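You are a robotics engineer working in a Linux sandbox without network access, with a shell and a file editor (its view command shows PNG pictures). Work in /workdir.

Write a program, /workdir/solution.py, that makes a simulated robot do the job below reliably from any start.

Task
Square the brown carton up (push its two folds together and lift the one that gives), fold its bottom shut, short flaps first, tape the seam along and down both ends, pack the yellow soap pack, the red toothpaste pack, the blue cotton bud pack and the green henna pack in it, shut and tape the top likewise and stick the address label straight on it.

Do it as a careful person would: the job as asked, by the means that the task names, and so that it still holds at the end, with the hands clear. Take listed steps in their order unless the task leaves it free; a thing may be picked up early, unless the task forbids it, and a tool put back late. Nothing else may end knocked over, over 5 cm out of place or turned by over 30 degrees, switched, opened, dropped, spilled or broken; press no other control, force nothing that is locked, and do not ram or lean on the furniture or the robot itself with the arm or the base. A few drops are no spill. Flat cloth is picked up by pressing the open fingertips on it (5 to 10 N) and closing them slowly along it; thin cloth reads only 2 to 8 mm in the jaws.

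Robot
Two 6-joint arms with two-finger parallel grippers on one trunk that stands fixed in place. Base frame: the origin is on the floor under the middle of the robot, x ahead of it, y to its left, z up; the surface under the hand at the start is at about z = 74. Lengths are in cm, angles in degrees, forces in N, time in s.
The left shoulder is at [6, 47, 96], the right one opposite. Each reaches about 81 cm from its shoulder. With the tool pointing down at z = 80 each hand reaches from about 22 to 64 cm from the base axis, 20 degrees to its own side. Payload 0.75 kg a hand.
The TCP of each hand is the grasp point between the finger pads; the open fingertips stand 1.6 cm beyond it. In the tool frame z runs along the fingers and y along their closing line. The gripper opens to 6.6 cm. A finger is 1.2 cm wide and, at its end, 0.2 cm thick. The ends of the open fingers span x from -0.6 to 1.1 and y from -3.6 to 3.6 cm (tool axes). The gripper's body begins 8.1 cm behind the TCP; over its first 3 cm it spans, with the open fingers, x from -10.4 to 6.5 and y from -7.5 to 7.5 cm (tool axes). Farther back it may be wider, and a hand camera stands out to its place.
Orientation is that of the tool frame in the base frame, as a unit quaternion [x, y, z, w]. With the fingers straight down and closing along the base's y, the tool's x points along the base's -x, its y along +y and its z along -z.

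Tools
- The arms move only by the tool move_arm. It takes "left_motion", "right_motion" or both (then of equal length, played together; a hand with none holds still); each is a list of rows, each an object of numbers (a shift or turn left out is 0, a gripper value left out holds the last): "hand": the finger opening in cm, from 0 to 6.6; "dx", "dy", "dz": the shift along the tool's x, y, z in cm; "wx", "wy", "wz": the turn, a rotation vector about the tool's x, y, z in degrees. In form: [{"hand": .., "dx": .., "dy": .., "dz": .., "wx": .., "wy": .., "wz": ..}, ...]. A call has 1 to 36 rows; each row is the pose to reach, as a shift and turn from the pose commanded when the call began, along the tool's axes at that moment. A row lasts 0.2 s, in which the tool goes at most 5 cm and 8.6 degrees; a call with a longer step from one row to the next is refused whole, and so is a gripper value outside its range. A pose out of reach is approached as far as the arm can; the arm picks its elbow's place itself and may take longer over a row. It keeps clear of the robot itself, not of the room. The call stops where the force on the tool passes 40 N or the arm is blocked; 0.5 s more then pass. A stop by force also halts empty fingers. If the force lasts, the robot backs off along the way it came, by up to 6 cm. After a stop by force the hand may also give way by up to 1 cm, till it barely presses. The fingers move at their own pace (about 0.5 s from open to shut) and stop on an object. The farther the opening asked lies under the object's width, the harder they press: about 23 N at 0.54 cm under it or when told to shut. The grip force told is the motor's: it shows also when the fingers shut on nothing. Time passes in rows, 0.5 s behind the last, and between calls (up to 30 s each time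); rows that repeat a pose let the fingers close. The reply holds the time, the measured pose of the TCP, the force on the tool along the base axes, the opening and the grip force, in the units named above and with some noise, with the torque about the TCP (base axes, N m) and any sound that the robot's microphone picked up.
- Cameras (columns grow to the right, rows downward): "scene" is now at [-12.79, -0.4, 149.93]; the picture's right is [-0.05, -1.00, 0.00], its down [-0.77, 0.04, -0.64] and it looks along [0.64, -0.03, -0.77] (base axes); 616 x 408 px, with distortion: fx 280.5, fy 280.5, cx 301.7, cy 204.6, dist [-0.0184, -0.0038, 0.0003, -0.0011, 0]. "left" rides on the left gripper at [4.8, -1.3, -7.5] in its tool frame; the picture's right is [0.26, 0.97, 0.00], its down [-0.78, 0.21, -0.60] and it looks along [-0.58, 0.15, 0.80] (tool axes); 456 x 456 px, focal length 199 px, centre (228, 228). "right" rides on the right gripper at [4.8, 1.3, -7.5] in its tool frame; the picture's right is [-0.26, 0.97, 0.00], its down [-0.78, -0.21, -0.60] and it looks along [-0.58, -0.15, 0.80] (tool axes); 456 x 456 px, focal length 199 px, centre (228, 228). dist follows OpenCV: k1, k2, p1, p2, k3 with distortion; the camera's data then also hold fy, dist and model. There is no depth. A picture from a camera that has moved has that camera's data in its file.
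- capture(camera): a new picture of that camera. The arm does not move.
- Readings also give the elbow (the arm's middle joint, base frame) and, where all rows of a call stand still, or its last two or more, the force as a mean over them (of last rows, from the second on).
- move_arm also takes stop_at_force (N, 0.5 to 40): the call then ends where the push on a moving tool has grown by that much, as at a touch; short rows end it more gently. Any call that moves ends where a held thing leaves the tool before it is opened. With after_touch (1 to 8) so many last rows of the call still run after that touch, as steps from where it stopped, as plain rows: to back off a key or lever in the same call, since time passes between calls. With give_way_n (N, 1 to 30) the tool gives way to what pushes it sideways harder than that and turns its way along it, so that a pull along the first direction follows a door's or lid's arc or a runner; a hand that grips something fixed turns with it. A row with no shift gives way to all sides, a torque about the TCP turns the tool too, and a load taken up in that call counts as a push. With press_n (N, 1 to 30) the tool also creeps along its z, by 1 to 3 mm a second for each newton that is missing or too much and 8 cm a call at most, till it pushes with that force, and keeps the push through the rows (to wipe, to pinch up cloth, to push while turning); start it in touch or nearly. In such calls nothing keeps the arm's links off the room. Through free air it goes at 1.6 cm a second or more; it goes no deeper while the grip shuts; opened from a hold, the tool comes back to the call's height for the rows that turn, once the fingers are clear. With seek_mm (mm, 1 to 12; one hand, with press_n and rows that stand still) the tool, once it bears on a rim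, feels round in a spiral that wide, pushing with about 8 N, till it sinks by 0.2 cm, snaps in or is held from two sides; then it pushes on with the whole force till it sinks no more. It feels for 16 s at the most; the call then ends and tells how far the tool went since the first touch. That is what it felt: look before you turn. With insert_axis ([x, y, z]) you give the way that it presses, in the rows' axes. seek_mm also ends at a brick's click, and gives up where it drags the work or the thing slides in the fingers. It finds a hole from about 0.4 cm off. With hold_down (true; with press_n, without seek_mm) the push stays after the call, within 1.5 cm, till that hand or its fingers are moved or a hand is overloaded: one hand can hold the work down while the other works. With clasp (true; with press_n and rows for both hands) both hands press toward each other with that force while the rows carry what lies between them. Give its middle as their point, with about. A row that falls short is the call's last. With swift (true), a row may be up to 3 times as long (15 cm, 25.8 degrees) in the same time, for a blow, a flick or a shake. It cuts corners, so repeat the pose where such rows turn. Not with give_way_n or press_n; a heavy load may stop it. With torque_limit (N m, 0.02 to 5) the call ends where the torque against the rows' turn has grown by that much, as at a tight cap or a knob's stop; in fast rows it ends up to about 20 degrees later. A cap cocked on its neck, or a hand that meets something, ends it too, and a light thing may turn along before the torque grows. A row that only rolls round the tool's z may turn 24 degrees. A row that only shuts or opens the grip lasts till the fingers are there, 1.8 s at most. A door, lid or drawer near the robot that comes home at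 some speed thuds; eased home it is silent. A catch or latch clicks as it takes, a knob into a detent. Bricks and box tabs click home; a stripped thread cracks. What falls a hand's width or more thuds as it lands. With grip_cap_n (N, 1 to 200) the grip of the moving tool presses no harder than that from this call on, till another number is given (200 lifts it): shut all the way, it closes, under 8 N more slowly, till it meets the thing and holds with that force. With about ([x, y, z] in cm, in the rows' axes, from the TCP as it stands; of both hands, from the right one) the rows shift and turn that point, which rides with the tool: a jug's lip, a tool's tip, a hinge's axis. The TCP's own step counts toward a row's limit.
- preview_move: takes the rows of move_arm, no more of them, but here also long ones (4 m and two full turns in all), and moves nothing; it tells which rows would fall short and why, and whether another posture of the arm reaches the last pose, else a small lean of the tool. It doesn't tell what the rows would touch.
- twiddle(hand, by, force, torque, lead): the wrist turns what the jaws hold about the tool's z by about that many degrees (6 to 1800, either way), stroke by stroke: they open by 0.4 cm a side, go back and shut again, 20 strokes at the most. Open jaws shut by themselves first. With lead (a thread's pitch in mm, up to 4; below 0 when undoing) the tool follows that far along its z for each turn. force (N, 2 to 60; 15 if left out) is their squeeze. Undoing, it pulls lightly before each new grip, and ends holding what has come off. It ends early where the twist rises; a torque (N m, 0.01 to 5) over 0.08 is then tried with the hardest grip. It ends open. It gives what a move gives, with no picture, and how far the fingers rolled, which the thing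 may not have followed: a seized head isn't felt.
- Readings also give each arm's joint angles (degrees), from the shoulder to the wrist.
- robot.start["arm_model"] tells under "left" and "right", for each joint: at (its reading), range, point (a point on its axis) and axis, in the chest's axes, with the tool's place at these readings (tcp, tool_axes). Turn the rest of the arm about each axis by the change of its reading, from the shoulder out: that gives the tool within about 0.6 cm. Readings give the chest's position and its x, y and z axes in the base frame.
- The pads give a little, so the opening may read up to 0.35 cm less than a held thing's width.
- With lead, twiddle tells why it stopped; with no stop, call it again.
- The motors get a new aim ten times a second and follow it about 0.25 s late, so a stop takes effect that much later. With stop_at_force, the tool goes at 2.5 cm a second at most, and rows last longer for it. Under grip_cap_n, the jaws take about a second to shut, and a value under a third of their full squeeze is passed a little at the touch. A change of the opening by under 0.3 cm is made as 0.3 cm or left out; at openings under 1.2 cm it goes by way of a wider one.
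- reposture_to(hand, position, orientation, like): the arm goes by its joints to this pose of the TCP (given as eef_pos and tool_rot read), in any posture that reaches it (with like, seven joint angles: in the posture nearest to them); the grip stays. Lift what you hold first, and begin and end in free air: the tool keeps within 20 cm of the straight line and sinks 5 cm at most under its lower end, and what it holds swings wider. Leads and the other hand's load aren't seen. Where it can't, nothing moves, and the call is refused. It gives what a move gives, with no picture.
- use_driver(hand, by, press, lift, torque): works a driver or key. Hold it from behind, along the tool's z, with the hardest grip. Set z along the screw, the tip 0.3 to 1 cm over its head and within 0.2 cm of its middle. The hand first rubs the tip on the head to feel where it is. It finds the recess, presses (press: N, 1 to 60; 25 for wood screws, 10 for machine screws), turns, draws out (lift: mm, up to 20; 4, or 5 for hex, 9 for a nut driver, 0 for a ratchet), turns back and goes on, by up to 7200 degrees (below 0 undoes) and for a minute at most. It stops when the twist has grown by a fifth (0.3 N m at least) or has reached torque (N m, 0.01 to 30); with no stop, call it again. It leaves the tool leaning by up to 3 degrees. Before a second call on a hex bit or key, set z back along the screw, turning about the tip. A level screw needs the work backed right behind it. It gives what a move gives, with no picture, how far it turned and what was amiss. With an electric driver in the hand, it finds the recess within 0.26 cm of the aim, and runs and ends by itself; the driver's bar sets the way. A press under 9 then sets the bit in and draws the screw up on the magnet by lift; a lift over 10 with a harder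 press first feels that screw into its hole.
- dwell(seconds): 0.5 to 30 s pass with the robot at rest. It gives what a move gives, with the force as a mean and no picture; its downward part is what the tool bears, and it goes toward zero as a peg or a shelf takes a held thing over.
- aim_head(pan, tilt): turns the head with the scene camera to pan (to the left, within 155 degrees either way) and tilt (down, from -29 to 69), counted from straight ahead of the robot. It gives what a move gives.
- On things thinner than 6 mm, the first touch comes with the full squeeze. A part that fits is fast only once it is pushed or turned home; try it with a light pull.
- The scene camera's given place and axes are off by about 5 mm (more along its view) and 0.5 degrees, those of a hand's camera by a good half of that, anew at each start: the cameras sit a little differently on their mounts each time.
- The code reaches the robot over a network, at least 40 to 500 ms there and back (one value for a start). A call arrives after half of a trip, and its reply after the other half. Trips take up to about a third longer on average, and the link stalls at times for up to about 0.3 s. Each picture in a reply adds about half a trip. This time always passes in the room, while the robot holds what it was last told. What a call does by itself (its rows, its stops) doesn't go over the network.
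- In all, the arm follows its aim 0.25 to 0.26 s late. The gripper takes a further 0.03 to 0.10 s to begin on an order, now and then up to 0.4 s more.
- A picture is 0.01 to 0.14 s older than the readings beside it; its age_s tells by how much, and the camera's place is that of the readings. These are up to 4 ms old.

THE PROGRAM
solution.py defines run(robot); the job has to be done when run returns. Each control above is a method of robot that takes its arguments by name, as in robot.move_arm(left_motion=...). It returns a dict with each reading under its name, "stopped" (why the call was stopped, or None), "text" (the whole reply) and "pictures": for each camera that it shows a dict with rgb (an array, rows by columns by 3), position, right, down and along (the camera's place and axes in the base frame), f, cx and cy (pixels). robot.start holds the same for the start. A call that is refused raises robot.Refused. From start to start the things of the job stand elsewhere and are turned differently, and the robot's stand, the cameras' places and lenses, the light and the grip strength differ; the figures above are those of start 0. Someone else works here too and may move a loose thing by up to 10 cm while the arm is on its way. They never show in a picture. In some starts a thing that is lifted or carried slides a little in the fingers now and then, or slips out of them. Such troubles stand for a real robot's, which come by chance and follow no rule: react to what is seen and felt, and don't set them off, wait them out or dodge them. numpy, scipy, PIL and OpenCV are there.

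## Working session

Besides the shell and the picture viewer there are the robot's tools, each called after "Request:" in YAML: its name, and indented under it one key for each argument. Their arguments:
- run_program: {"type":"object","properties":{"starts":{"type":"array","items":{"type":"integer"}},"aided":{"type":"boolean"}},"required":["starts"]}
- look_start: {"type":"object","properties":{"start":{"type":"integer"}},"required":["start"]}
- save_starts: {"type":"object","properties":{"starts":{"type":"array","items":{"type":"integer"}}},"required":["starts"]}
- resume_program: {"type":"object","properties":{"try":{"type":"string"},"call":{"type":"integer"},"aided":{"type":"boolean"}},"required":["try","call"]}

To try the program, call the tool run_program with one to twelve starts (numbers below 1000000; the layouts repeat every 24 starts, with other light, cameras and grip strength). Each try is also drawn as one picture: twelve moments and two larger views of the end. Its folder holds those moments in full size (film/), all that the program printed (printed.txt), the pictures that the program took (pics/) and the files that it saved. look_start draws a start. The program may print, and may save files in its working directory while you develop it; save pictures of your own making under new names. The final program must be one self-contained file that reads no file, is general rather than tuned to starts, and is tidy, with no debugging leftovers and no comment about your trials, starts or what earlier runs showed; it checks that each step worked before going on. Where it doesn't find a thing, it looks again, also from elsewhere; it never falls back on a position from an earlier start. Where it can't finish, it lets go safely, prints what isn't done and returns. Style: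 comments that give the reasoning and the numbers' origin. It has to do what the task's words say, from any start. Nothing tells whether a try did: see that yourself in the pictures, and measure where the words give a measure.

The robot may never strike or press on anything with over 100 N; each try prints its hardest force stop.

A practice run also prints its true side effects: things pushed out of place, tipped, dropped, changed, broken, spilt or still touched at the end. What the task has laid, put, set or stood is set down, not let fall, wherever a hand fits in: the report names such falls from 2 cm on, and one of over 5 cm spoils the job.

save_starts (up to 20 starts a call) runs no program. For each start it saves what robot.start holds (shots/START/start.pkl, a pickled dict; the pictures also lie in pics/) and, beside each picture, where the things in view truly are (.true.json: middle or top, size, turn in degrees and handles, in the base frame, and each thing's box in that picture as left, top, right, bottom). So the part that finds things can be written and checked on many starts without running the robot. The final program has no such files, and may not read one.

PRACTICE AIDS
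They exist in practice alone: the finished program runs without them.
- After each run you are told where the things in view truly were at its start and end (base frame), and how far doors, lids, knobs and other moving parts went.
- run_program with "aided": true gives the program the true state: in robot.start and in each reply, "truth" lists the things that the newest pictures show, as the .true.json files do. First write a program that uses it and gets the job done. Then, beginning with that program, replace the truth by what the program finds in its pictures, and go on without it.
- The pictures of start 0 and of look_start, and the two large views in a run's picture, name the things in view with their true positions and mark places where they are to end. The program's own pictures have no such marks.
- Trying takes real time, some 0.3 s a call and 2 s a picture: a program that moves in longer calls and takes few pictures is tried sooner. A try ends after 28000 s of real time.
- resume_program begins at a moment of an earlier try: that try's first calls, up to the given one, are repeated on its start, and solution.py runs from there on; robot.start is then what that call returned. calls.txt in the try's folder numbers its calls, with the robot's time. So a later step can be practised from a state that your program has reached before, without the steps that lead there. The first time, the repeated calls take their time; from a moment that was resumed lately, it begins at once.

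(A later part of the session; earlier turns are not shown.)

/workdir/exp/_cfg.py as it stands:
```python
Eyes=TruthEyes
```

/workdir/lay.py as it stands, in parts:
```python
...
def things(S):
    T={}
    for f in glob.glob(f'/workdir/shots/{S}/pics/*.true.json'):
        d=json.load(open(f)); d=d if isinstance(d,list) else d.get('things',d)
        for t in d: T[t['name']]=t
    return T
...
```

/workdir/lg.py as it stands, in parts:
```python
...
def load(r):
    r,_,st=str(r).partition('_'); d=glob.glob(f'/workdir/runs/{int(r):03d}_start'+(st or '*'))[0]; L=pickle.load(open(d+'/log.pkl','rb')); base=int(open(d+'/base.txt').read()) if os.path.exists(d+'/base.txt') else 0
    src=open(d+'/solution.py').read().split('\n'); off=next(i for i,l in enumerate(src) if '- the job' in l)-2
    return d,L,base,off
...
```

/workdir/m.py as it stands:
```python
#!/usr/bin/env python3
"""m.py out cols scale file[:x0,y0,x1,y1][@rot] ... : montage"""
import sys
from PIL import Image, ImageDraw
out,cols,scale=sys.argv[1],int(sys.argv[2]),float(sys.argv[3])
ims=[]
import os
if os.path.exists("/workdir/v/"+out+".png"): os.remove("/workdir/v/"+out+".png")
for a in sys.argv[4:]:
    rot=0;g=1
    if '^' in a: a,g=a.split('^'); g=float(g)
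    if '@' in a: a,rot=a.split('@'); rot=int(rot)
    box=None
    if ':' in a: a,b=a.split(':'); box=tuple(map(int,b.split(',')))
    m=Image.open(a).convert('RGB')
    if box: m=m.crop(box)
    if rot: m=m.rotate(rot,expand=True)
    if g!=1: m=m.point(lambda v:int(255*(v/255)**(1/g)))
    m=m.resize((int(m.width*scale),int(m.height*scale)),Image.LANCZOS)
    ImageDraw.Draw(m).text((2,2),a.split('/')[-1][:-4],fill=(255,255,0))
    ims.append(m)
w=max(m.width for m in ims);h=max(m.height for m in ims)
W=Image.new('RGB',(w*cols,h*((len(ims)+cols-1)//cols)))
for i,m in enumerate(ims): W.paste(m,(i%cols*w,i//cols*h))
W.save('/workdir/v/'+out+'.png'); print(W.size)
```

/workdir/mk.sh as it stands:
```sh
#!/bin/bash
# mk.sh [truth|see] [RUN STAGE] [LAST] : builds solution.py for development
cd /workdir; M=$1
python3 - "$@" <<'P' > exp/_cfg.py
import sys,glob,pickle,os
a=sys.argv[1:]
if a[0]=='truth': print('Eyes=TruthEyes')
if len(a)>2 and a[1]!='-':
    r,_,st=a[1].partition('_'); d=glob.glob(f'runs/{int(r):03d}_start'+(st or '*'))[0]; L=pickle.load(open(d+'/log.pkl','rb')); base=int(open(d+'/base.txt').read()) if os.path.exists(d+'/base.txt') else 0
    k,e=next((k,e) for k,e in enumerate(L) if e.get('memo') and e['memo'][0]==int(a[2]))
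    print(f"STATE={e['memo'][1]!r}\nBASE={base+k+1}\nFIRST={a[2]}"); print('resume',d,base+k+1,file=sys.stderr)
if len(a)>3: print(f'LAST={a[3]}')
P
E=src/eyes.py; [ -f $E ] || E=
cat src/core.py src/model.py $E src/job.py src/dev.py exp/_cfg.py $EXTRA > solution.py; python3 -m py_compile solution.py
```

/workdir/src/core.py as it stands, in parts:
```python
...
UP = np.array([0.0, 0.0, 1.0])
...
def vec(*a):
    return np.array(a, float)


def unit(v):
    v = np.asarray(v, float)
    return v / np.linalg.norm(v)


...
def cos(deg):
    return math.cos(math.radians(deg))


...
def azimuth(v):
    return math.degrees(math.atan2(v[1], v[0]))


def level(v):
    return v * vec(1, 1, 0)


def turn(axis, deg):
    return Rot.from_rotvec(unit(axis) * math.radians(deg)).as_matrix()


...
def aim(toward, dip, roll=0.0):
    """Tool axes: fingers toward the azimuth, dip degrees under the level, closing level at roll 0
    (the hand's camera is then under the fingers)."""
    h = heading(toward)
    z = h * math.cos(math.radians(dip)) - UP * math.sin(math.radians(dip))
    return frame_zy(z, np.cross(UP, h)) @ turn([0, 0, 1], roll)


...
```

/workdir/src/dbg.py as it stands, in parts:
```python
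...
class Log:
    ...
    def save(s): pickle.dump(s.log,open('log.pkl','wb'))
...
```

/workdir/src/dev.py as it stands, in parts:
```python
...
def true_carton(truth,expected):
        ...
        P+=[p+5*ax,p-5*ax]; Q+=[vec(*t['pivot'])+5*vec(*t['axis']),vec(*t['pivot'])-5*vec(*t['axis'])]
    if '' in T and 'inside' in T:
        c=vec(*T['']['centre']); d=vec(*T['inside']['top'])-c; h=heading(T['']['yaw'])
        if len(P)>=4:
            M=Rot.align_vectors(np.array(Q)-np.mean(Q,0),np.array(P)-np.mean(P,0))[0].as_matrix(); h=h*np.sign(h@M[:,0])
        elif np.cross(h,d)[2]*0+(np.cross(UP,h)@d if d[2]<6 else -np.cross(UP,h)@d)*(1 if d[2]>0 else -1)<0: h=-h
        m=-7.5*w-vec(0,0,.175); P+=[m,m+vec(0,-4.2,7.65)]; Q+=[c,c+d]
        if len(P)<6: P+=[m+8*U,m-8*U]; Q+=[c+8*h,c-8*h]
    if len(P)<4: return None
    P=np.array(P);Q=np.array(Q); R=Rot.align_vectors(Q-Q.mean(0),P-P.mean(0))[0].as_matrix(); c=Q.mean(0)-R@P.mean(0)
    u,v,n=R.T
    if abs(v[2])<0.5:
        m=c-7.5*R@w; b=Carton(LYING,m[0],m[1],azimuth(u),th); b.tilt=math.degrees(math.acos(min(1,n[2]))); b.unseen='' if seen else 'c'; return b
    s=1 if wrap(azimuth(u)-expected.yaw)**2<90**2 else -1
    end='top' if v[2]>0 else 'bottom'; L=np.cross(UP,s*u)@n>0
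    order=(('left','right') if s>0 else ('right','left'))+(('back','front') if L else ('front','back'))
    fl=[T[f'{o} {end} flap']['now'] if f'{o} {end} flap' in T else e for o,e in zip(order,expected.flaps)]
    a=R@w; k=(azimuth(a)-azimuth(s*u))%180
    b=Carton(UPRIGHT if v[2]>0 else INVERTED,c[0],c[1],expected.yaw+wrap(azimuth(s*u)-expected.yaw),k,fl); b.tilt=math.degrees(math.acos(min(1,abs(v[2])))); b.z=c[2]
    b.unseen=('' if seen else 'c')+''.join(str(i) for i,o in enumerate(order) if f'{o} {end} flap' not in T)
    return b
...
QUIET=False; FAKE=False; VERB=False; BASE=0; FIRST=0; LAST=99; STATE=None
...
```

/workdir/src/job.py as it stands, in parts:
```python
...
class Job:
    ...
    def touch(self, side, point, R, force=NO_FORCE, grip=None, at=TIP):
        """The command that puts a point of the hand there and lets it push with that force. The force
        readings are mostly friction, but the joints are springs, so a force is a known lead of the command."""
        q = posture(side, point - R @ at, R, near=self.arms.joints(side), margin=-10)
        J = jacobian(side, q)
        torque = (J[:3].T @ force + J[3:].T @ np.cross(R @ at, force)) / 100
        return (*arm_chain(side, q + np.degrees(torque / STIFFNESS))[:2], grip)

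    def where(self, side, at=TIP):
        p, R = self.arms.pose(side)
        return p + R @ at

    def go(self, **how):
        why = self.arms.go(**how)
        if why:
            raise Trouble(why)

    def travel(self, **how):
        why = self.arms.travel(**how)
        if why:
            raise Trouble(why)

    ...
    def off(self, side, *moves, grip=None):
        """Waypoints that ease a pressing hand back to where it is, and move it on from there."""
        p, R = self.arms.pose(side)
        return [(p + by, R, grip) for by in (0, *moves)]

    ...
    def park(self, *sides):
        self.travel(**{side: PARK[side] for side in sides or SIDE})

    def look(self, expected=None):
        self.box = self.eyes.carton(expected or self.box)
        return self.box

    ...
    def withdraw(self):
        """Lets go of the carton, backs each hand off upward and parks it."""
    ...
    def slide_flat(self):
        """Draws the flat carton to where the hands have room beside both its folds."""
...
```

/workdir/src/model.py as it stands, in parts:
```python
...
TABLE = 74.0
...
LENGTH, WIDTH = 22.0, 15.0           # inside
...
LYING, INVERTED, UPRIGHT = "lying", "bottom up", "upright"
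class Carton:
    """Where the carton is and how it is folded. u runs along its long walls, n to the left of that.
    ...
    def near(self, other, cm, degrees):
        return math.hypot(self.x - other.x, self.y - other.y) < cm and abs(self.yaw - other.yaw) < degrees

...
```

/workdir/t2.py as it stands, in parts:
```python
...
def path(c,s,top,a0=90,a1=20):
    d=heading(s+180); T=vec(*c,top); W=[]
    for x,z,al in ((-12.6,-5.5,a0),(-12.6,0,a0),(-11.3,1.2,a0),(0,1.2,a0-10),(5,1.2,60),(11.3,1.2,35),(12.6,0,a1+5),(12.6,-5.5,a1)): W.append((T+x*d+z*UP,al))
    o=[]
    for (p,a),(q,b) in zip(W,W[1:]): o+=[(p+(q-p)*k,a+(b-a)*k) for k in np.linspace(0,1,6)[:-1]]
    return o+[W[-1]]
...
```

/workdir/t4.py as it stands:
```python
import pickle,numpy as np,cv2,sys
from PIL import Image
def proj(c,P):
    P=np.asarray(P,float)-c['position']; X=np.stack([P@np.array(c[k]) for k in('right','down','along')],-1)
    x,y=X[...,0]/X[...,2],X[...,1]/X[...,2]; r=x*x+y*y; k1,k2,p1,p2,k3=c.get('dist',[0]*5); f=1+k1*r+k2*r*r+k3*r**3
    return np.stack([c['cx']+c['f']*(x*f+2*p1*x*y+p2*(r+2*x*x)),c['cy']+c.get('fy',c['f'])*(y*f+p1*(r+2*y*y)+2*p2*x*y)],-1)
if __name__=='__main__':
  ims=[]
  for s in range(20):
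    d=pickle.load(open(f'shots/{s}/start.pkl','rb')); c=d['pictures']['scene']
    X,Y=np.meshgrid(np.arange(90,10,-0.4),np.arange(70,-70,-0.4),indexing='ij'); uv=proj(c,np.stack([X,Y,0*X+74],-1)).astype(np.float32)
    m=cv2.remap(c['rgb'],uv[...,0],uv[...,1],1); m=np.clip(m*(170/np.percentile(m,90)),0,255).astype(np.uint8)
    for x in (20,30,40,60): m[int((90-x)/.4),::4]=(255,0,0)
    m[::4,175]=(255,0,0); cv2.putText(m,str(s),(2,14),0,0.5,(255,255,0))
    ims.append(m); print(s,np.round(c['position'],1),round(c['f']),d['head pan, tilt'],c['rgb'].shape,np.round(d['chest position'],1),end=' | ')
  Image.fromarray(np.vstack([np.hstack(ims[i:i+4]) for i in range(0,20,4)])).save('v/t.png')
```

View /workdir/runs/064_start11/film.png

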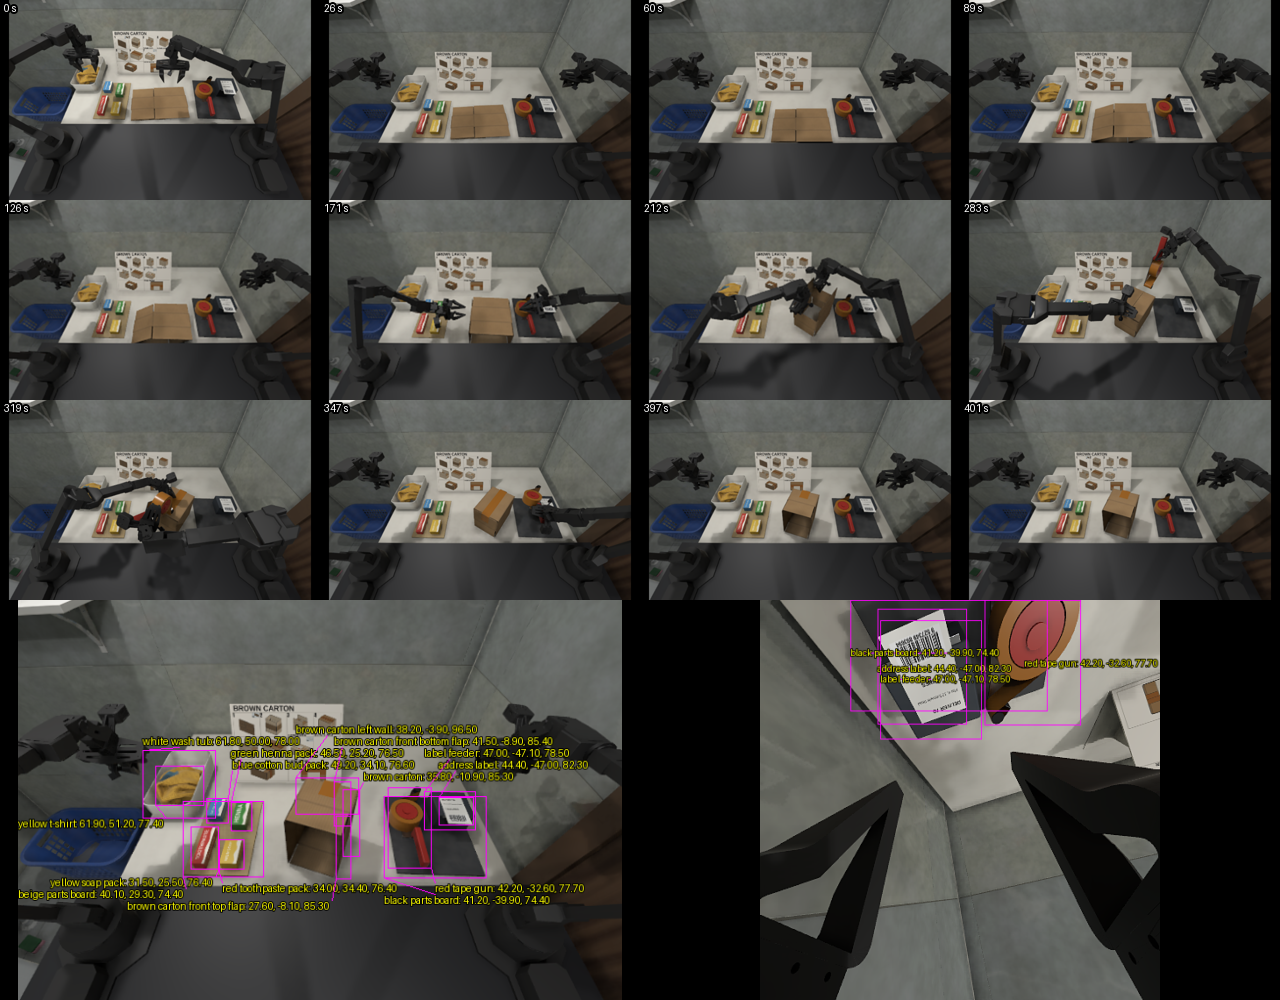

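```bash
cd /workdir
python3 - <<'E'
d=open('src/dev.py').read()
d=d.replace("""    if len(P)<4: return None
""","""    if len(P)<4:
        if 'back wall' in T and 'left wall' in T and th<5:
            a,b_=vec(*T['left wall']['centre']),vec(*T['back wall']['centre']); u=unit(level(b_-a)); m=a+3.5*u
            b=Carton(LYING,m[0],m[1],azimuth(u),th); b.tilt=0; b.unseen=''; return b
        return None
""")
open('src/dev.py','w').write(d)
E
cat > exp/x1.py <<'E'
def theta(job):
    T={t['name']:t for t in job.arms.last['truth']}
    for n in ('left wall','right wall','back wall'):
        t=T.get('brown carton '+n)
        if t: return 180-t['now'] if n[0]=='b' else t['now']
    return -1
def trial(self,lg,ld,rg,rd):
    box=self.box; u=box.u
    left_fold = vec(box.x, box.y, TABLE) - LENGTH / 2 * u
    right_fold = left_fold + (LENGTH + WIDTH) * u
    L=lambda d: aim(box.yaw,d,-90); Rr=lambda d: aim(box.yaw+180,d,90)
    lh=(0.2+lg/2)*cos(ld); rh=(0.2+rg/2)*cos(rd)
    def outside(height,gap=1.2,dip=76):
        return dict(left=self.touch("left", left_fold - gap * u + height * UP, L(dip), grip=lg),
                    right=self.touch("right", right_fold + (1.2+rg/2) * u + (height+rh) * UP, Rr(rd), grip=rg))
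    self.travel(**outside(5)); self.eyes.T()
    self.go(step=0.7, **outside(0.5))
    self.go(step=0.7, left=[outside(0.5, 0.4, 70)["left"], outside(0.3, 0.4, ld)["left"]])
    stop, fold = left_fold - (0.2+lg/2) * u+lh*UP, right_fold + (0.2+rg/2) * u+rh*UP
    o=f'L{lg},{ld} R{rg},{rd}:'
    self.go(step=0.6,left=self.touch("left",stop,L(ld),3*u-5*UP),right=self.touch("right",fold,Rr(rd),-3*u-3*UP))
    o+=f" z{self.where('left')[2]-lh:.2f},{self.where('right')[2]-rh:.2f}"
    fold[2]=self.where('right')[2]
    for f in (6,8,10,12,14,16):
        self.go(step=0.6,left=self.touch("left",stop,L(ld),f*u-5*UP),right=self.touch("right",fold,Rr(rd),-f*u))
        self.go(step=0.4,hold=2,right=self.touch("right",fold+1.0*UP,Rr(rd),-f*u+3*UP))
        th=theta(self); o+=f" {f}:{th:.0f}({self.where('right')[2]-fold[2]:.1f})"
        if th>4: break
        self.go(step=0.6,right=self.touch("right",fold,Rr(rd),-f*u-2*UP))
    self.go(step=1,left=self.off("left", -1 * u + 1 * UP,-2 * u + 8 * UP),right=self.off("right",1.5*u,2*u+8*UP))
    print(o,f'rest {theta(self):.1f}')
    self.park(); self.look()
def exp(self):
    global QUIET; QUIET=True
    for v in VARS:
        try:
            if not self.box.near(self.flat_place,1.2,4) or self.box.corner>2.5: self.slide_flat()
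            trial(self,*v)
        except Trouble as t: print(v,t); self.withdraw(); self.look()
Job.square_up=exp
VARS=[(0,61,0,76),(0.35,61,0,76),(0.7,61,0,76),(0.35,61,1.5,64),(0.35,61,0,70),(0,61,1.5,64),(0,54,0,76),(0.35,61,0,82),(0,61,0,76)]
E
EXTRA=exp/x1.py ./mk.sh truth - - 1
```

```text
(no output)
```

Request:
run_program:
  starts: [1,4]
  aided: true

```text
start 1: the program ran to its end; ended at 281 s after 142 calls; force stops 8, the hardest at 52 N; side effects: none; picture: runs/065_start1/film.png
truly, at the start (base frame, cm): brown carton middle [45.1, 6.3, 74.2], turned -80.0 degrees; yellow soap pack middle [42.9, 26.1, 76.4], turned 0.0 degrees; brown carton inside top [41.0, 5.6, 81.8], turned -80.0 degrees; red toothpaste pack middle [45.2, 35.1, 76.4], turned 0.0 degrees; blue cotton bud pack middle [60.4, 35.2, 76.6], turned 0.0 degrees; green henna pack middle [57.9, 26.2, 76.5], turned 0.0 degrees; address label middle [53.6, -48.1, 82.3], turned -96.0 degrees; beige parts board middle [51.4, 30.1, 74.4], turned -90.0 degrees; brown carton left wall middle [44.5, 9.8, 74.8], turned to 2.0 degrees (shut 90.0, open 0.0); brown carton left bottom flap middle [36.4, 8.4, 74.8], turned to 0.0 degrees (shut 90.0, open 0.0); brown carton left top flap middle [52.7, 11.2, 74.8], turned to 0.0 degrees (shut 90.0, open 0.0); brown carton back bottom flap middle [39.2, -9.9, 75.1], turned to 0.0 degrees (shut 90.0, open 0.0); brown carton front bottom flap middle [36.6, 4.8, 74.2], turned to 0.0 degrees (shut 90.0, open 0.0); brown carton front top flap middle [53.6, 7.8, 74.2], turned to 0.0 degrees (shut 90.0, open 0.0); brown carton back wall middle [47.7, -8.5, 75.1], turned to 178.0 degrees (shut 90.0, open 0.0); brown carton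 back top flap middle [56.2, -7.0, 75.1], turned to 0.0 degrees (shut 90.0, open 0.0)
truly, at the end (base frame, cm): brown carton middle [38.0, 5.0, 74.2], turned -89.0 degrees; yellow soap pack middle [43.4, 24.0, 77.4], turned 6.0 degrees; brown carton inside top [33.8, 5.0, 81.8], turned -89.0 degrees; red toothpaste pack middle [45.2, 35.0, 76.4], turned 0.0 degrees; blue cotton bud pack middle [60.4, 35.1, 76.6], turned 0.0 degrees; green henna pack middle [58.0, 26.2, 76.5], turned 0.0 degrees; address label middle [53.6, -48.1, 82.3], turned -96.0 degrees; label feeder middle [56.2, -48.4, 78.5], turned -96.0 degrees; black parts board middle [50.9, -40.8, 74.4], turned -96.0 degrees; red tape gun middle [51.6, -34.0, 77.7], turned -6.0 degrees; beige parts board middle [51.5, 30.1, 74.4], turned -90.0 degrees; yellow t-shirt middle [71.9, 51.2, 77.4], its own corners (two of the hem, then the upper outer ends) [[67.9, 49.0, 74.5], [71.6, 48.8, 74.6], [78.2, 43.3, 74.5], [71.7, 57.3, 77.8]], the middle of its top edge [76.5, 53.5, 74.6], 19% lying open; white wash tub middle [71.8, 50.0, 78.0], turned -90.0 degrees
truly, parts that move: brown carton left wall turns from 90 (shut) to 0 (open) degrees: 2 at the start, 2 to 3.9 on the way, 2 at the end; brown carton left bottom flap turns from 90 (shut) to 0 (open) degrees: 0 at the start, -1.3 to 0.2 on the way, -1.2 at the end; brown carton left top flap turns from 90 (shut) to 0 (open) degrees: 0 at the start, -1.1 to 0 on the way, -1.1 at the end; brown carton back bottom flap turns from 90 (shut) to 0 (open) degrees: 0 at the start, -2.1 to 0 on the way, -1.3 at the end; brown carton front bottom flap turns from 90 (shut) to 0 (open) degrees: 0 at the start, -0.1 to 1.5 on the way, 1.3 at the end; brown carton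 front top flap turns from 90 (shut) to 0 (open) degrees: 0 at the start, 0 to 1.3 on the way, 1.1 at the end; brown carton back wall turns from 90 (shut) to 0 (open) degrees: 178 at the start, 176.1 to 178 on the way, 178 at the end; brown carton back top flap turns from 90 (shut) to 0 (open) degrees: 0 at the start, 0 to 0.1 on the way, 0.1 at the end
#0 finding the carton @0 t=0
   lyi 45.1,6.3 y-80 c2 f0/0/0/0 
#1 squaring the carton up @19 t=30
L0,61 R0,76: z74.26,73.96 6:2(0.8) 8:3(0.7) 10:3(0.7) 12:2(0.6) 14:2(0.7) 16:4(0.6) rest 2.0
   lyi 42.5,15.9 y-85 c2 f0/0/0/0 t8
(0.35, 61, 0, 76) stopped in row 8 (left hand): the force on the tool passed its limit at 40 N (the readings are from after the stop); the commanded pose is now the measured one
   lyi 42.6,15.5 y-84 c2 f0/0/0/0 t8
(0.7, 61, 0, 76) stopped in row 8 (left hand): the force on the tool passed its limit at 40 N (the readings are from after the stop); the commanded pose is now the measured one
   lyi 42.7,15.1 y-85 c2 f0/0/0/0 t8
(0.35, 61, 1.5, 64) stopped in row 8 (left hand): the force on the tool passed its limit at 40 N (the readings are from after the stop); the commanded pose is now the measured one
   lyi 42.7,14.5 y-85 c2 f0/0/0/0 t7
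(0.35, 61, 0, 70) stopped in row 8 (left hand): the force on the tool passed its limit at 49 N (the readings are from after the stop); the commanded pose is now the measured one
   lyi 42.7,14.2 y-84 c2 f0/0/0/0 t7
(0, 61, 1.5, 64) stopped in row 8 (left hand): the force on the tool passed its limit at 52 N (the readings are from after the stop); the commanded pose is now the measured one
   lyi 42.7,13.8 y-85 c2 f0/0/0/0 t7
(0, 54, 0, 76) stopped in row 8 (left hand): the force on the tool passed its limit at 40 N (the readings are from after the stop); the commanded pose is now the measured one
   lyi 42.6,13.4 y-84 c2 f0/0/0/0 t7
(0.35, 61, 0, 82) stopped in row 9 (left hand): the force on the tool passed its limit at 40 N (the readings are from after the stop); the commanded pose is now the measured one
   lyi 42.5,12.2 y-83 c2 f0/0/0/0 t7
(0, 61, 0, 76) stopped in row 4 (left hand): the force on the tool passed its limit at 40 N (the readings are from after the stop); the commanded pose is now the measured one

start 4: the program ran to its end; ended at 208 s after 101 calls; force stops 0; side effects: none; picture: runs/065_start4/film.png
truly, at the start (base frame, cm): yellow soap pack middle [41.5, 26.0, 76.4], turned -2.0 degrees; brown carton inside top [43.0, 6.0, 81.8], turned -102.0 degrees; red toothpaste pack middle [44.0, 35.0, 76.4], turned -2.0 degrees; blue cotton bud pack middle [59.2, 34.6, 76.6], turned -2.0 degrees; green henna pack middle [56.5, 25.6, 76.5], turned -2.0 degrees; address label middle [56.2, -45.8, 82.3], turned -82.0 degrees; brown carton back bottom flap middle [35.6, -7.8, 75.1], turned to 0.0 degrees (shut 90.0, open 0.0); brown carton back wall middle [44.1, -9.6, 75.1], turned to 178.0 degrees (shut 90.0, open 0.0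); brown carton front bottom flap middle [38.7, 6.9, 74.2], turned to 0.0 degrees (shut 90.0, open 0.0); brown carton left bottom flap middle [39.7, 10.2, 74.8], turned to 0.0 degrees (shut 90.0, open 0.0); brown carton back top flap middle [52.6, -11.3, 75.1], turned to 0.0 degrees (shut 90.0, open 0.0); brown carton left wall middle [47.8, 8.6, 74.8], turned to 2.0 degrees (shut 90.0, open 0.0); brown carton front top flap middle [55.6, 3.4, 74.2], turned to 0.0 degrees (shut 90.0, open 0.0); brown carton left top flap middle [55.9, 6.9, 74.8], turned to 0.0 degrees (shut 90.0, open 0.0); beige parts board middle [50.1, 29.8, 74.4], turned -92.0 degrees; red tape gun middle [50.7, -32.6, 77.7], turned 8.0 degrees
truly, at the end (base frame, cm): yellow soap pack middle [41.5, 26.0, 76.4], turned -2.0 degrees; brown carton inside top [43.0, 6.0, 81.8], turned -102.0 degrees; red toothpaste pack middle [44.0, 35.0, 76.4], turned -2.0 degrees; blue cotton bud pack middle [59.2, 34.6, 76.6], turned -2.0 degrees; green henna pack middle [56.5, 25.6, 76.5], turned -2.0 degrees; address label middle [56.2, -45.8, 82.3], turned -82.0 degrees; label feeder middle [58.8, -45.4, 78.5], turned -82.0 degrees; black parts board middle [51.7, -39.3, 74.4], turned -82.0 degrees; red tape gun middle [50.7, -32.6, 77.7], turned 8.0 degrees; beige parts board middle [50.1, 29.8, 74.4], turned -92.0 degrees; yellow t-shirt middle [71.9, 51.2, 77.4], its own corners (two of the hem, then the upper outer ends) [[67.9, 49.0, 74.5], [71.6, 48.8, 74.6], [78.2, 43.3, 74.5], [71.7, 57.3, 77.8]], the middle of its top edge [76.5, 53.5, 74.6], 19% lying open; white wash tub middle [71.8, 50.0, 78.0], turned -90.0 degrees; brown carton right top flap middle [51.5, -14.7, 74.4], turned to -0.0 degrees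 (shut 90.0, open 0.0)
truly, parts that move: brown carton back bottom flap turns from 90 (shut) to 0 (open) degrees: 0 at the start, 0 to 0 on the way, 0 at the end; brown carton back wall turns from 90 (shut) to 0 (open) degrees: 178 at the start, 178 to 178 on the way, 178 at the end; brown carton front bottom flap turns from 90 (shut) to 0 (open) degrees: 0 at the start, 0 to 0 on the way, 0 at the end; brown carton left bottom flap turns from 90 (shut) to 0 (open) degrees: 0 at the start, 0 to 0 on the way, 0 at the end; brown carton back top flap turns from 90 (shut) to 0 (open) degrees: 0 at the start, 0 to 0 on the way, 0 at the end; brown carton left wall turns from 90 (shut) to 0 (open) degrees: 2 at the start, 2 to 2 on the way, 2 at the end; brown carton front top flap turns from 90 (shut) to 0 (open) degrees: 0 at the start, 0 to 0 on the way, 0 at the end; brown carton left top flap turns from 90 (shut) to 0 (open) degrees: 0 at the start, 0 to 0 on the way, 0 at the end
#0 finding the carton @0 t=0
   unseen
#1 squaring the carton up @19 t=30
(0, 61, 0, 76) the carton has been moved
   unseen
(0.35, 61, 0, 76) the carton has been moved
   unseen
(0.7, 61, 0, 76) the carton has been moved
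   unseen
(0.35, 61, 1.5, 64) the carton has been moved
   unseen
(0.35, 61, 0, 70) the carton has been moved
   unseen
(0, 61, 1.5, 64) the carton has been moved
   unseen
(0, 54, 0, 76) the carton has been moved
   unseen
(0.35, 61, 0, 82) the carton has been moved
   unseen
(0, 61, 0, 76) the carton has been moved
   unseen
```

```bash
cd /workdir; ls runs/065_start4/pics | head -12; python3 - <<'E'
from lg import *
d,L,b,o=load('65_4')
for n,e in enumerate(L[:22]):
    print(n+1,e['call'],[t['name'][13:] for t in e.get('truth',[]) if 'carton' in t['name']])
E
P=runs/065_start4/pics; python3 m.py t 2 1 $(ls $P/*.png | head -4)
```

```text
000_left.json
000_left.png
000_right.json
000_right.png
000_scene.json
000_scene.png
003_scene.json
003_scene.png
009_scene.json
009_scene.png
011_scene.json
011_scene.png
1 aim_head ['inside', 'back bottom flap', 'back wall', 'front bottom flap', 'left bottom flap', 'back top flap', 'left wall', 'front top flap', 'left top flap']
2 move_arm ['inside']
3 capture ['inside']
4 move_arm ['inside', 'left bottom flap', 'left wall', 'left top flap', 'front bottom flap']
5 reposture_to ['inside', 'left bottom flap', 'left wall', 'front bottom flap', 'left top flap', 'front top flap', 'back bottom flap']
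6 reposture_to ['inside', 'left bottom flap', 'left wall', 'front bottom flap', 'left top flap', 'back top flap', 'back wall']
7 move_arm ['inside', 'left bottom flap', 'front bottom flap', 'back bottom flap', 'left wall', 'back wall', 'back top flap', 'left top flap', 'front top flap']
8 capture ['inside', 'left bottom flap', 'front bottom flap', 'back bottom flap', 'left wall', 'back wall', 'back top flap', 'left top flap', 'front top flap']
9 move_arm ['inside', 'back top flap', 'back wall', 'left wall', 'left top flap', 'front top flap', 'left bottom flap', 'front bottom flap', 'back bottom flap']
10 capture ['inside', 'back top flap', 'back wall', 'left wall', 'left top flap', 'front top flap', 'left bottom flap', 'front bottom flap', 'back bottom flap']
11 move_arm ['inside', 'left top flap', 'left wall', 'front top flap', 'back top flap', 'left bottom flap', 'front bottom flap', 'back wall']
12 reposture_to ['inside', 'back top flap', 'back wall', 'back bottom flap', 'front top flap', 'left top flap', 'left wall']
13 reposture_to ['inside', 'left top flap', 'left wall', 't', 'back top flap']
14 move_arm ['inside', 'left top flap', 'left wall', 't', 'front top flap']
15 reposture_to ['inside', 'left wall', 'left top flap', 'left bottom flap', 't']
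16 move_arm ['inside']
17 capture ['inside']
18 capture ['inside']
19 dwell ['inside']
20 move_arm ['inside', 'front bottom flap', 'left bottom flap', 'left wall', 'back wall', 'back bottom flap', 'back top flap', 'front top flap', 'left top flap']
21 capture ['inside', 'front bottom flap', 'left bottom flap', 'left wall', 'back wall', 'back bottom flap', 'back top flap', 'front top flap', 'left top flap']
22 move_arm ['inside', 'front bottom flap', 'left bottom flap', 'left wall', 'back wall', 'back bottom flap', 'back top flap', 'front top flap', 'left top flap']
(1232, 912)
```

View /workdir/v/t.png

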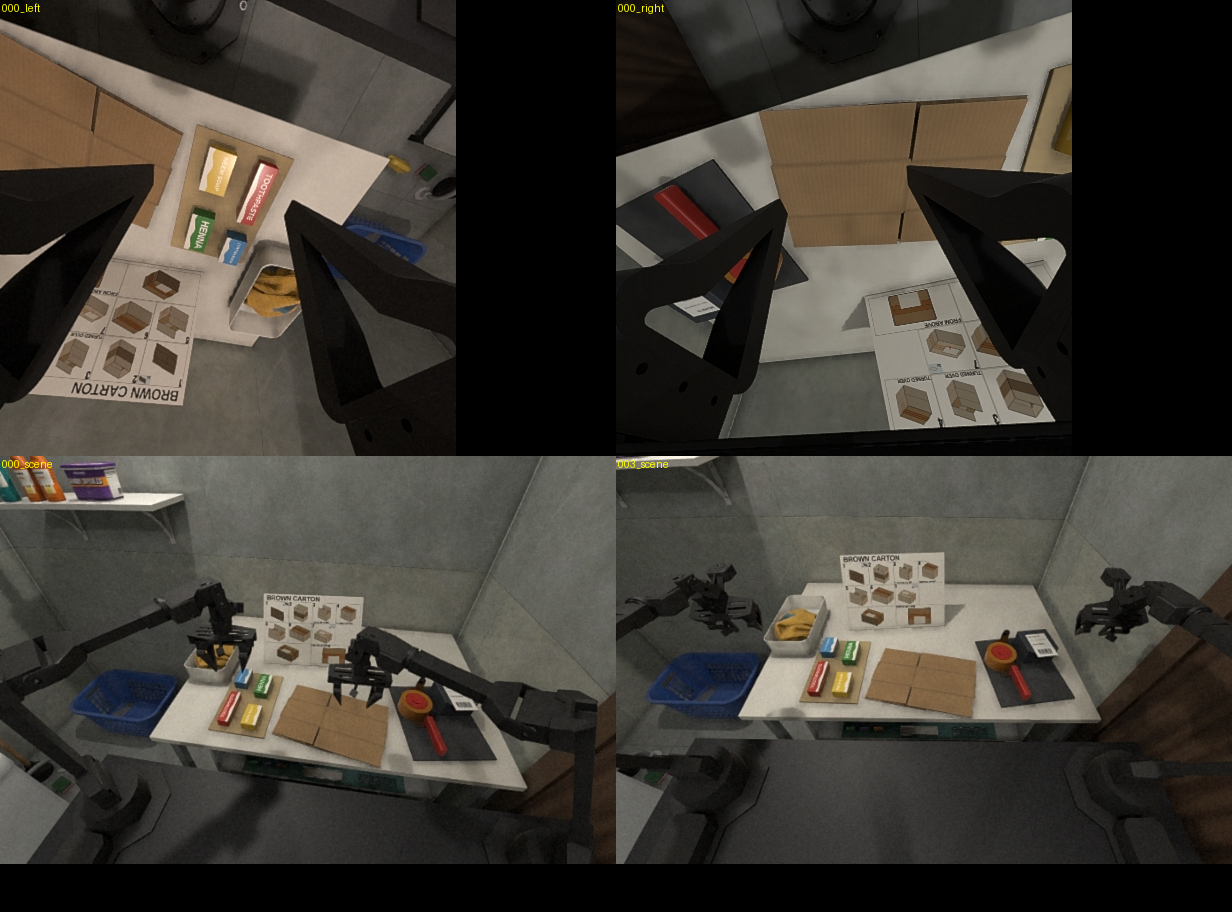

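```bash
cd /workdir
cat > ds.py <<'E'
"""dataset: captures of the logged runs"""
import pickle,glob,os,cv2,numpy as np
def captures(run):
    r,_,st=str(run).partition('_'); d=glob.glob(f'/workdir/runs/{int(r):03d}_start'+(st or '*'))[0]; L=pickle.load(open(d+'/log.pkl','rb')); base=int(open(d+'/base.txt').read()) if os.path.exists(d+'/base.txt') else 0
    last=None; out=[]
    for k,e in enumerate(L):
        if 'left_eef_pos' in e: last=e
        if e['call']=='capture':
            p=dict(e['pic']); p['rgb']=cv2.imdecode(np.frombuffer(p['rgb'],np.uint8),1)
            names=[n for n,_ in e['stack'] if n not in('g','T','picture','shot')]
            nxt=next((x for x in L[k+1:] if 'left_eef_pos' in x),None)
            out.append(dict(n=base+k+1,cam=e['args']['camera'],pic=p,truth=e.get('truth'),last=last,who=names[0],stack=names,expected=e.get('expected'),cmd=e['cmd0'],next=nxt))
    return out
def sheet(ims,cols,name='t',scale=1):
    from PIL import Image
    ims=[cv2.resize(m,None,fx=scale,fy=scale,interpolation=cv2.INTER_CUBIC) if scale!=1 else m for m in ims]
    h=max(m.shape[0] for m in ims); w=max(m.shape[1] for m in ims); W=np.zeros((h*((len(ims)+cols-1)//cols),w*cols,3),np.uint8)
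    for i,m in enumerate(ims): W[i//cols*h:i//cols*h+m.shape[0],i%cols*w:i%cols*w+m.shape[1]]=m
    Image.fromarray(W).save(f'/workdir/v/{name}.png'); print(W.shape)
E
python3 - <<'E'
from ds import *
C=[c for c in captures('64_1') if c['cam']=='scene']
print([(c['n'],c['who']) for c in C])
pick=[c for c in C if c['n'] in (8,10,28,95,113,128,133,140,155,199,216,240,316,330)]
pick=[C[i] for i in (1,2,14,15,17,19,20,21,22,31,33,35,37,38,47,48,50,51)]
ims=[]
for c in pick:
    m=cv2.resize(c['pic']['rgb'][120:290,210:420],None,fx=1.5,fy=1.5,interpolation=cv2.INTER_CUBIC); cv2.putText(m,str(c['n']),(2,14),0,0.5,(255,255,0)); ims.append(m)
sheet(ims,5)
E
```

```text
[(3, 'learn_room'), (8, 'sight_fingertips'), (10, 'sight_fingertips'), (17, 'survey'), (18, 'carton'), (21, 'still_there'), (26, 'carton'), (28, 'still_there'), (45, 'carton'), (47, 'still_there'), (52, 'carton'), (54, 'still_there'), (71, 'carton'), (73, 'still_there'), (78, 'carton'), (80, 'still_there'), (95, 'carton'), (97, 'still_there'), (113, 'carton'), (118, 'still_there'), (128, 'carton'), (131, 'still_there'), (140, 'carton'), (149, 'carton'), (152, 'gun'), (162, 'held_gun'), (166, 'held_gun'), (176, 'held_gun'), (180, 'held_gun'), (183, 'held_gun'), (193, 'held_gun'), (199, 'carton'), (205, 'still_there'), (216, 'carton'), (219, 'still_there'), (226, 'carton'), (231, 'still_there'), (237, 'carton'), (239, 'pack'), (248, 'carton'), (258, 'pack'), (268, 'carton'), (278, 'pack'), (286, 'carton'), (296, 'pack'), (306, 'carton'), (316, 'carton'), (321, 'still_there'), (330, 'carton'), (358, 'carton'), (368, 'carton'), (378, 'carton'), (381, 'carton')]
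(1020, 1575, 3)
```

View /workdir/v/t.png

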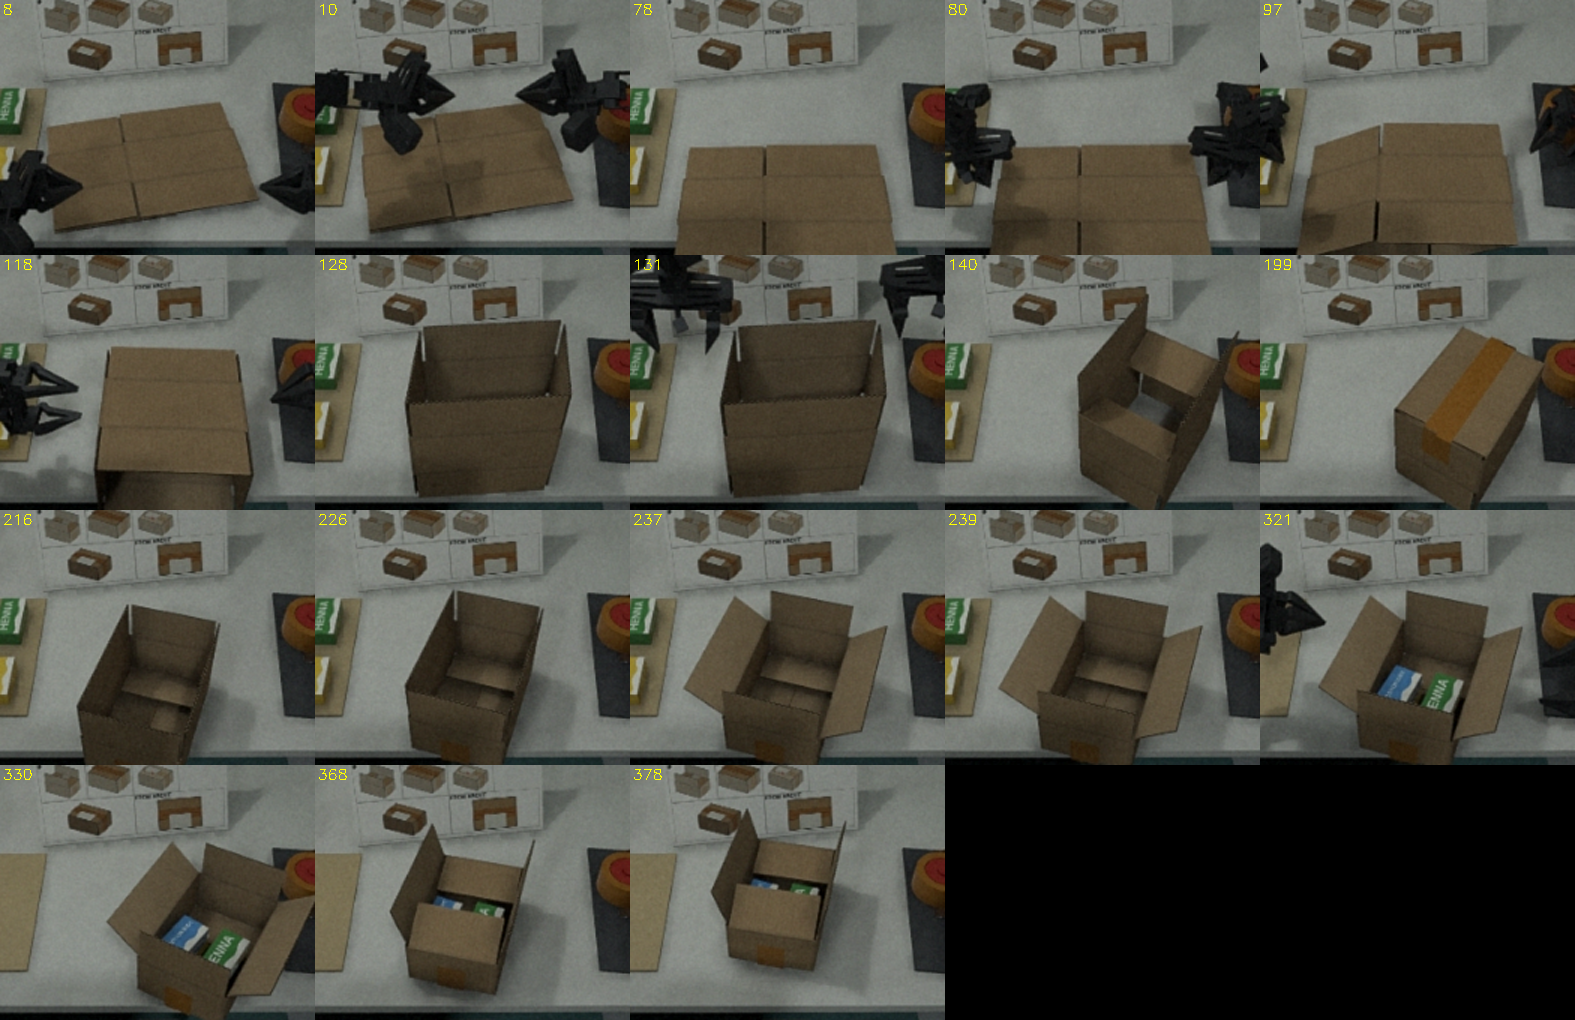

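```bash
cd /workdir; cat > c1.py <<'E'
import pickle,numpy as np,cv2
from lay import *
from t4 import proj
np.set_printoptions(precision=2,suppress=True,linewidth=200)
def samp(c,P,r=1):
    u,v=np.round(proj(c,P)).astype(int); return np.median(c['rgb'][v-r:v+r+1,u-r:u+r+1].reshape(-1,3),0).astype(float)
rows={}
for s in range(20):
    d=pickle.load(open(f'shots/{s}/start.pkl','rb')); c=d['pictures']['scene']; T=things(s)
    X,Y=np.meshgrid(np.arange(36,66,.5),np.arange(-28,22,.5)); uv=np.round(proj(c,np.stack([X,Y,0*X+74],-1))).astype(int)
    px=c['rgb'][uv[...,1],uv[...,0]].reshape(-1,3).astype(float); m=px.min(1); W=np.median(px[m>np.percentile(m,85)],0)
    f=lambda x:(lambda y:np.array([np.log(y[0]/y[1]),np.log(y[1]/y[2]),y[1]]))((x+2)/(W+2))
    rows.setdefault('white',[]).append(np.array([np.log(W[0]/W[1]),np.log(W[1]/W[2]),W[1]]))
    def add(k,P): 
        x=f(samp(c,P))
        if x[2]>0.27 or k in('black','red','hub','handle'): rows.setdefault(k,[]).append(x)
    add('carton',vec(*T['brown carton left wall']['centre'])-vec(7,2,0))
    for n,t in T.items():
        if n.endswith('pack'): add(n.split()[0],vec(*t['centre'])+turn(UP,t['yaw'])@vec(t['size'][0]*.42,t['size'][1]*.3,t['size'][2]/2))
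    b=T.get('beige parts board')
    if b: add('board',vec(*b['centre'])+turn(UP,b['yaw'])@vec(4,1.5,.4))
    g=T.get('red tape gun')
    if g: R=turn(UP,g['yaw']); o=vec(*g['centre']); add('hub',o+R@vec(5.5,1,2.6)); add('roll',o+R@vec(3.6,5.5,2.4)); add('handle',o+R@vec(-10,-1.8,1.4)); add('black',o+R@vec(-10,-9,-2.9))
    add('label',vec(*T['address label']['centre'])+vec(-1,-2,0))
for k,v in rows.items():
    v=np.array(v); print(f'{k:8s}',len(v),'med',np.median(v,0),'p10',np.percentile(v,10,0),'p90',np.percentile(v,90,0),'min',v.min(0),'max',v.max(0))
print({k:(t.get('size'),t.get('handles')) for k,t in T.items() if 'size' in t})
E
python3 c1.py
```

```text
white    20 med [  0.01   0.07 168.  ] p10 [ -0.03   0.02 143.5 ] p90 [  0.05   0.13 194.1 ] min [ -0.09  -0.02 116.  ] max [  0.1    0.19 218.  ]
carton   20 med [0.19 0.28 0.59] p10 [0.19 0.27 0.48] p90 [0.2  0.3  0.62] min [0.17 0.26 0.45] max [0.21 0.3  0.64]
yellow   20 med [0.13 0.63 0.9 ] p10 [0.11 0.48 0.6 ] p90 [0.14 0.74 0.98] min [0.08 0.31 0.56] max [0.15 0.91 1.09]
red      20 med [0.75 0.13 0.4 ] p10 [0.33 0.04 0.35] p90 [0.9  0.19 0.63] min [0.16 0.   0.32] max [0.97 0.21 0.82]
blue     20 med [-0.34 -0.24  0.7 ] p10 [-0.5  -0.33  0.59] p90 [-0.11 -0.12  0.77] min [-0.55 -0.35  0.34] max [-0.02 -0.07  0.85]
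green    20 med [-0.3   0.34  0.71] p10 [-0.49  0.16  0.59] p90 [-0.14  0.52  0.98] min [-0.51  0.01  0.28] max [-0.02  0.55  1.04]
board    18 med [-0.1   0.36  0.48] p10 [-0.44  0.22  0.3 ] p90 [0.1  0.59 0.64] min [-0.47  0.2   0.28] max [0.11 0.72 0.74]
label    15 med [-0.01 -0.03  1.03] p10 [-0.03 -0.04  0.97] p90 [-0.01 -0.02  1.1 ] min [-0.04 -0.04  0.36] max [-0.   -0.02  1.14]
hub      3 med [1.14 0.1  0.23] p10 [1.13 0.09 0.19] p90 [1.15 0.11 0.23] min [1.13 0.09 0.19] max [1.15 0.11 0.24]
roll     3 med [0.42 0.79 0.44] p10 [0.4  0.78 0.43] p90 [0.44 0.8  0.45] min [0.39 0.78 0.43] max [0.44 0.8  0.45]
handle   3 med [1.05 0.08 0.22] p10 [1.02 0.07 0.21] p90 [1.07 0.09 0.23] min [1.02 0.07 0.21] max [1.08 0.1  0.24]
black    3 med [-0.03 -0.03  0.26] p10 [-0.04 -0.06  0.24] p90 [-0.03 -0.01  0.29] min [-0.05 -0.07  0.23] max [-0.03 -0.01  0.29]
{'yellow soap pack': ([8.5, 5.2, 3.2], None), 'brown carton inside': ([20.8, 13.8], None), 'red toothpaste pack': ([13.5, 3.8, 3.2], None), 'blue cotton bud pack': ([8.0, 5.0, 3.6], None), 'green henna pack': ([10.0, 5.0, 3.4], None), 'address label': ([7.6, 11.4, 0.0], None)}
```

```bash
cd /workdir; python3 - <<'E'
from ds import *
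C=captures('64_1'); ims=[(255*(c['pic']['rgb']/255)**.7).astype(np.uint8) for c in C if c['who']=='pack_close']
C2=captures('63'); ims+=[(255*(c['pic']['rgb']/255)**.7).astype(np.uint8) for c in C2 if c['who']=='pack_close'][:2]
for CC in (C,captures('64_11')):
    c=CC[0]; ims.append(cv2.resize(c['pic']['rgb'][150:264,130:244],None,fx=4,fy=4,interpolation=cv2.INTER_CUBIC))
sheet(ims,4,scale=0.8)
E
```

```text
(730, 1460, 3)
```

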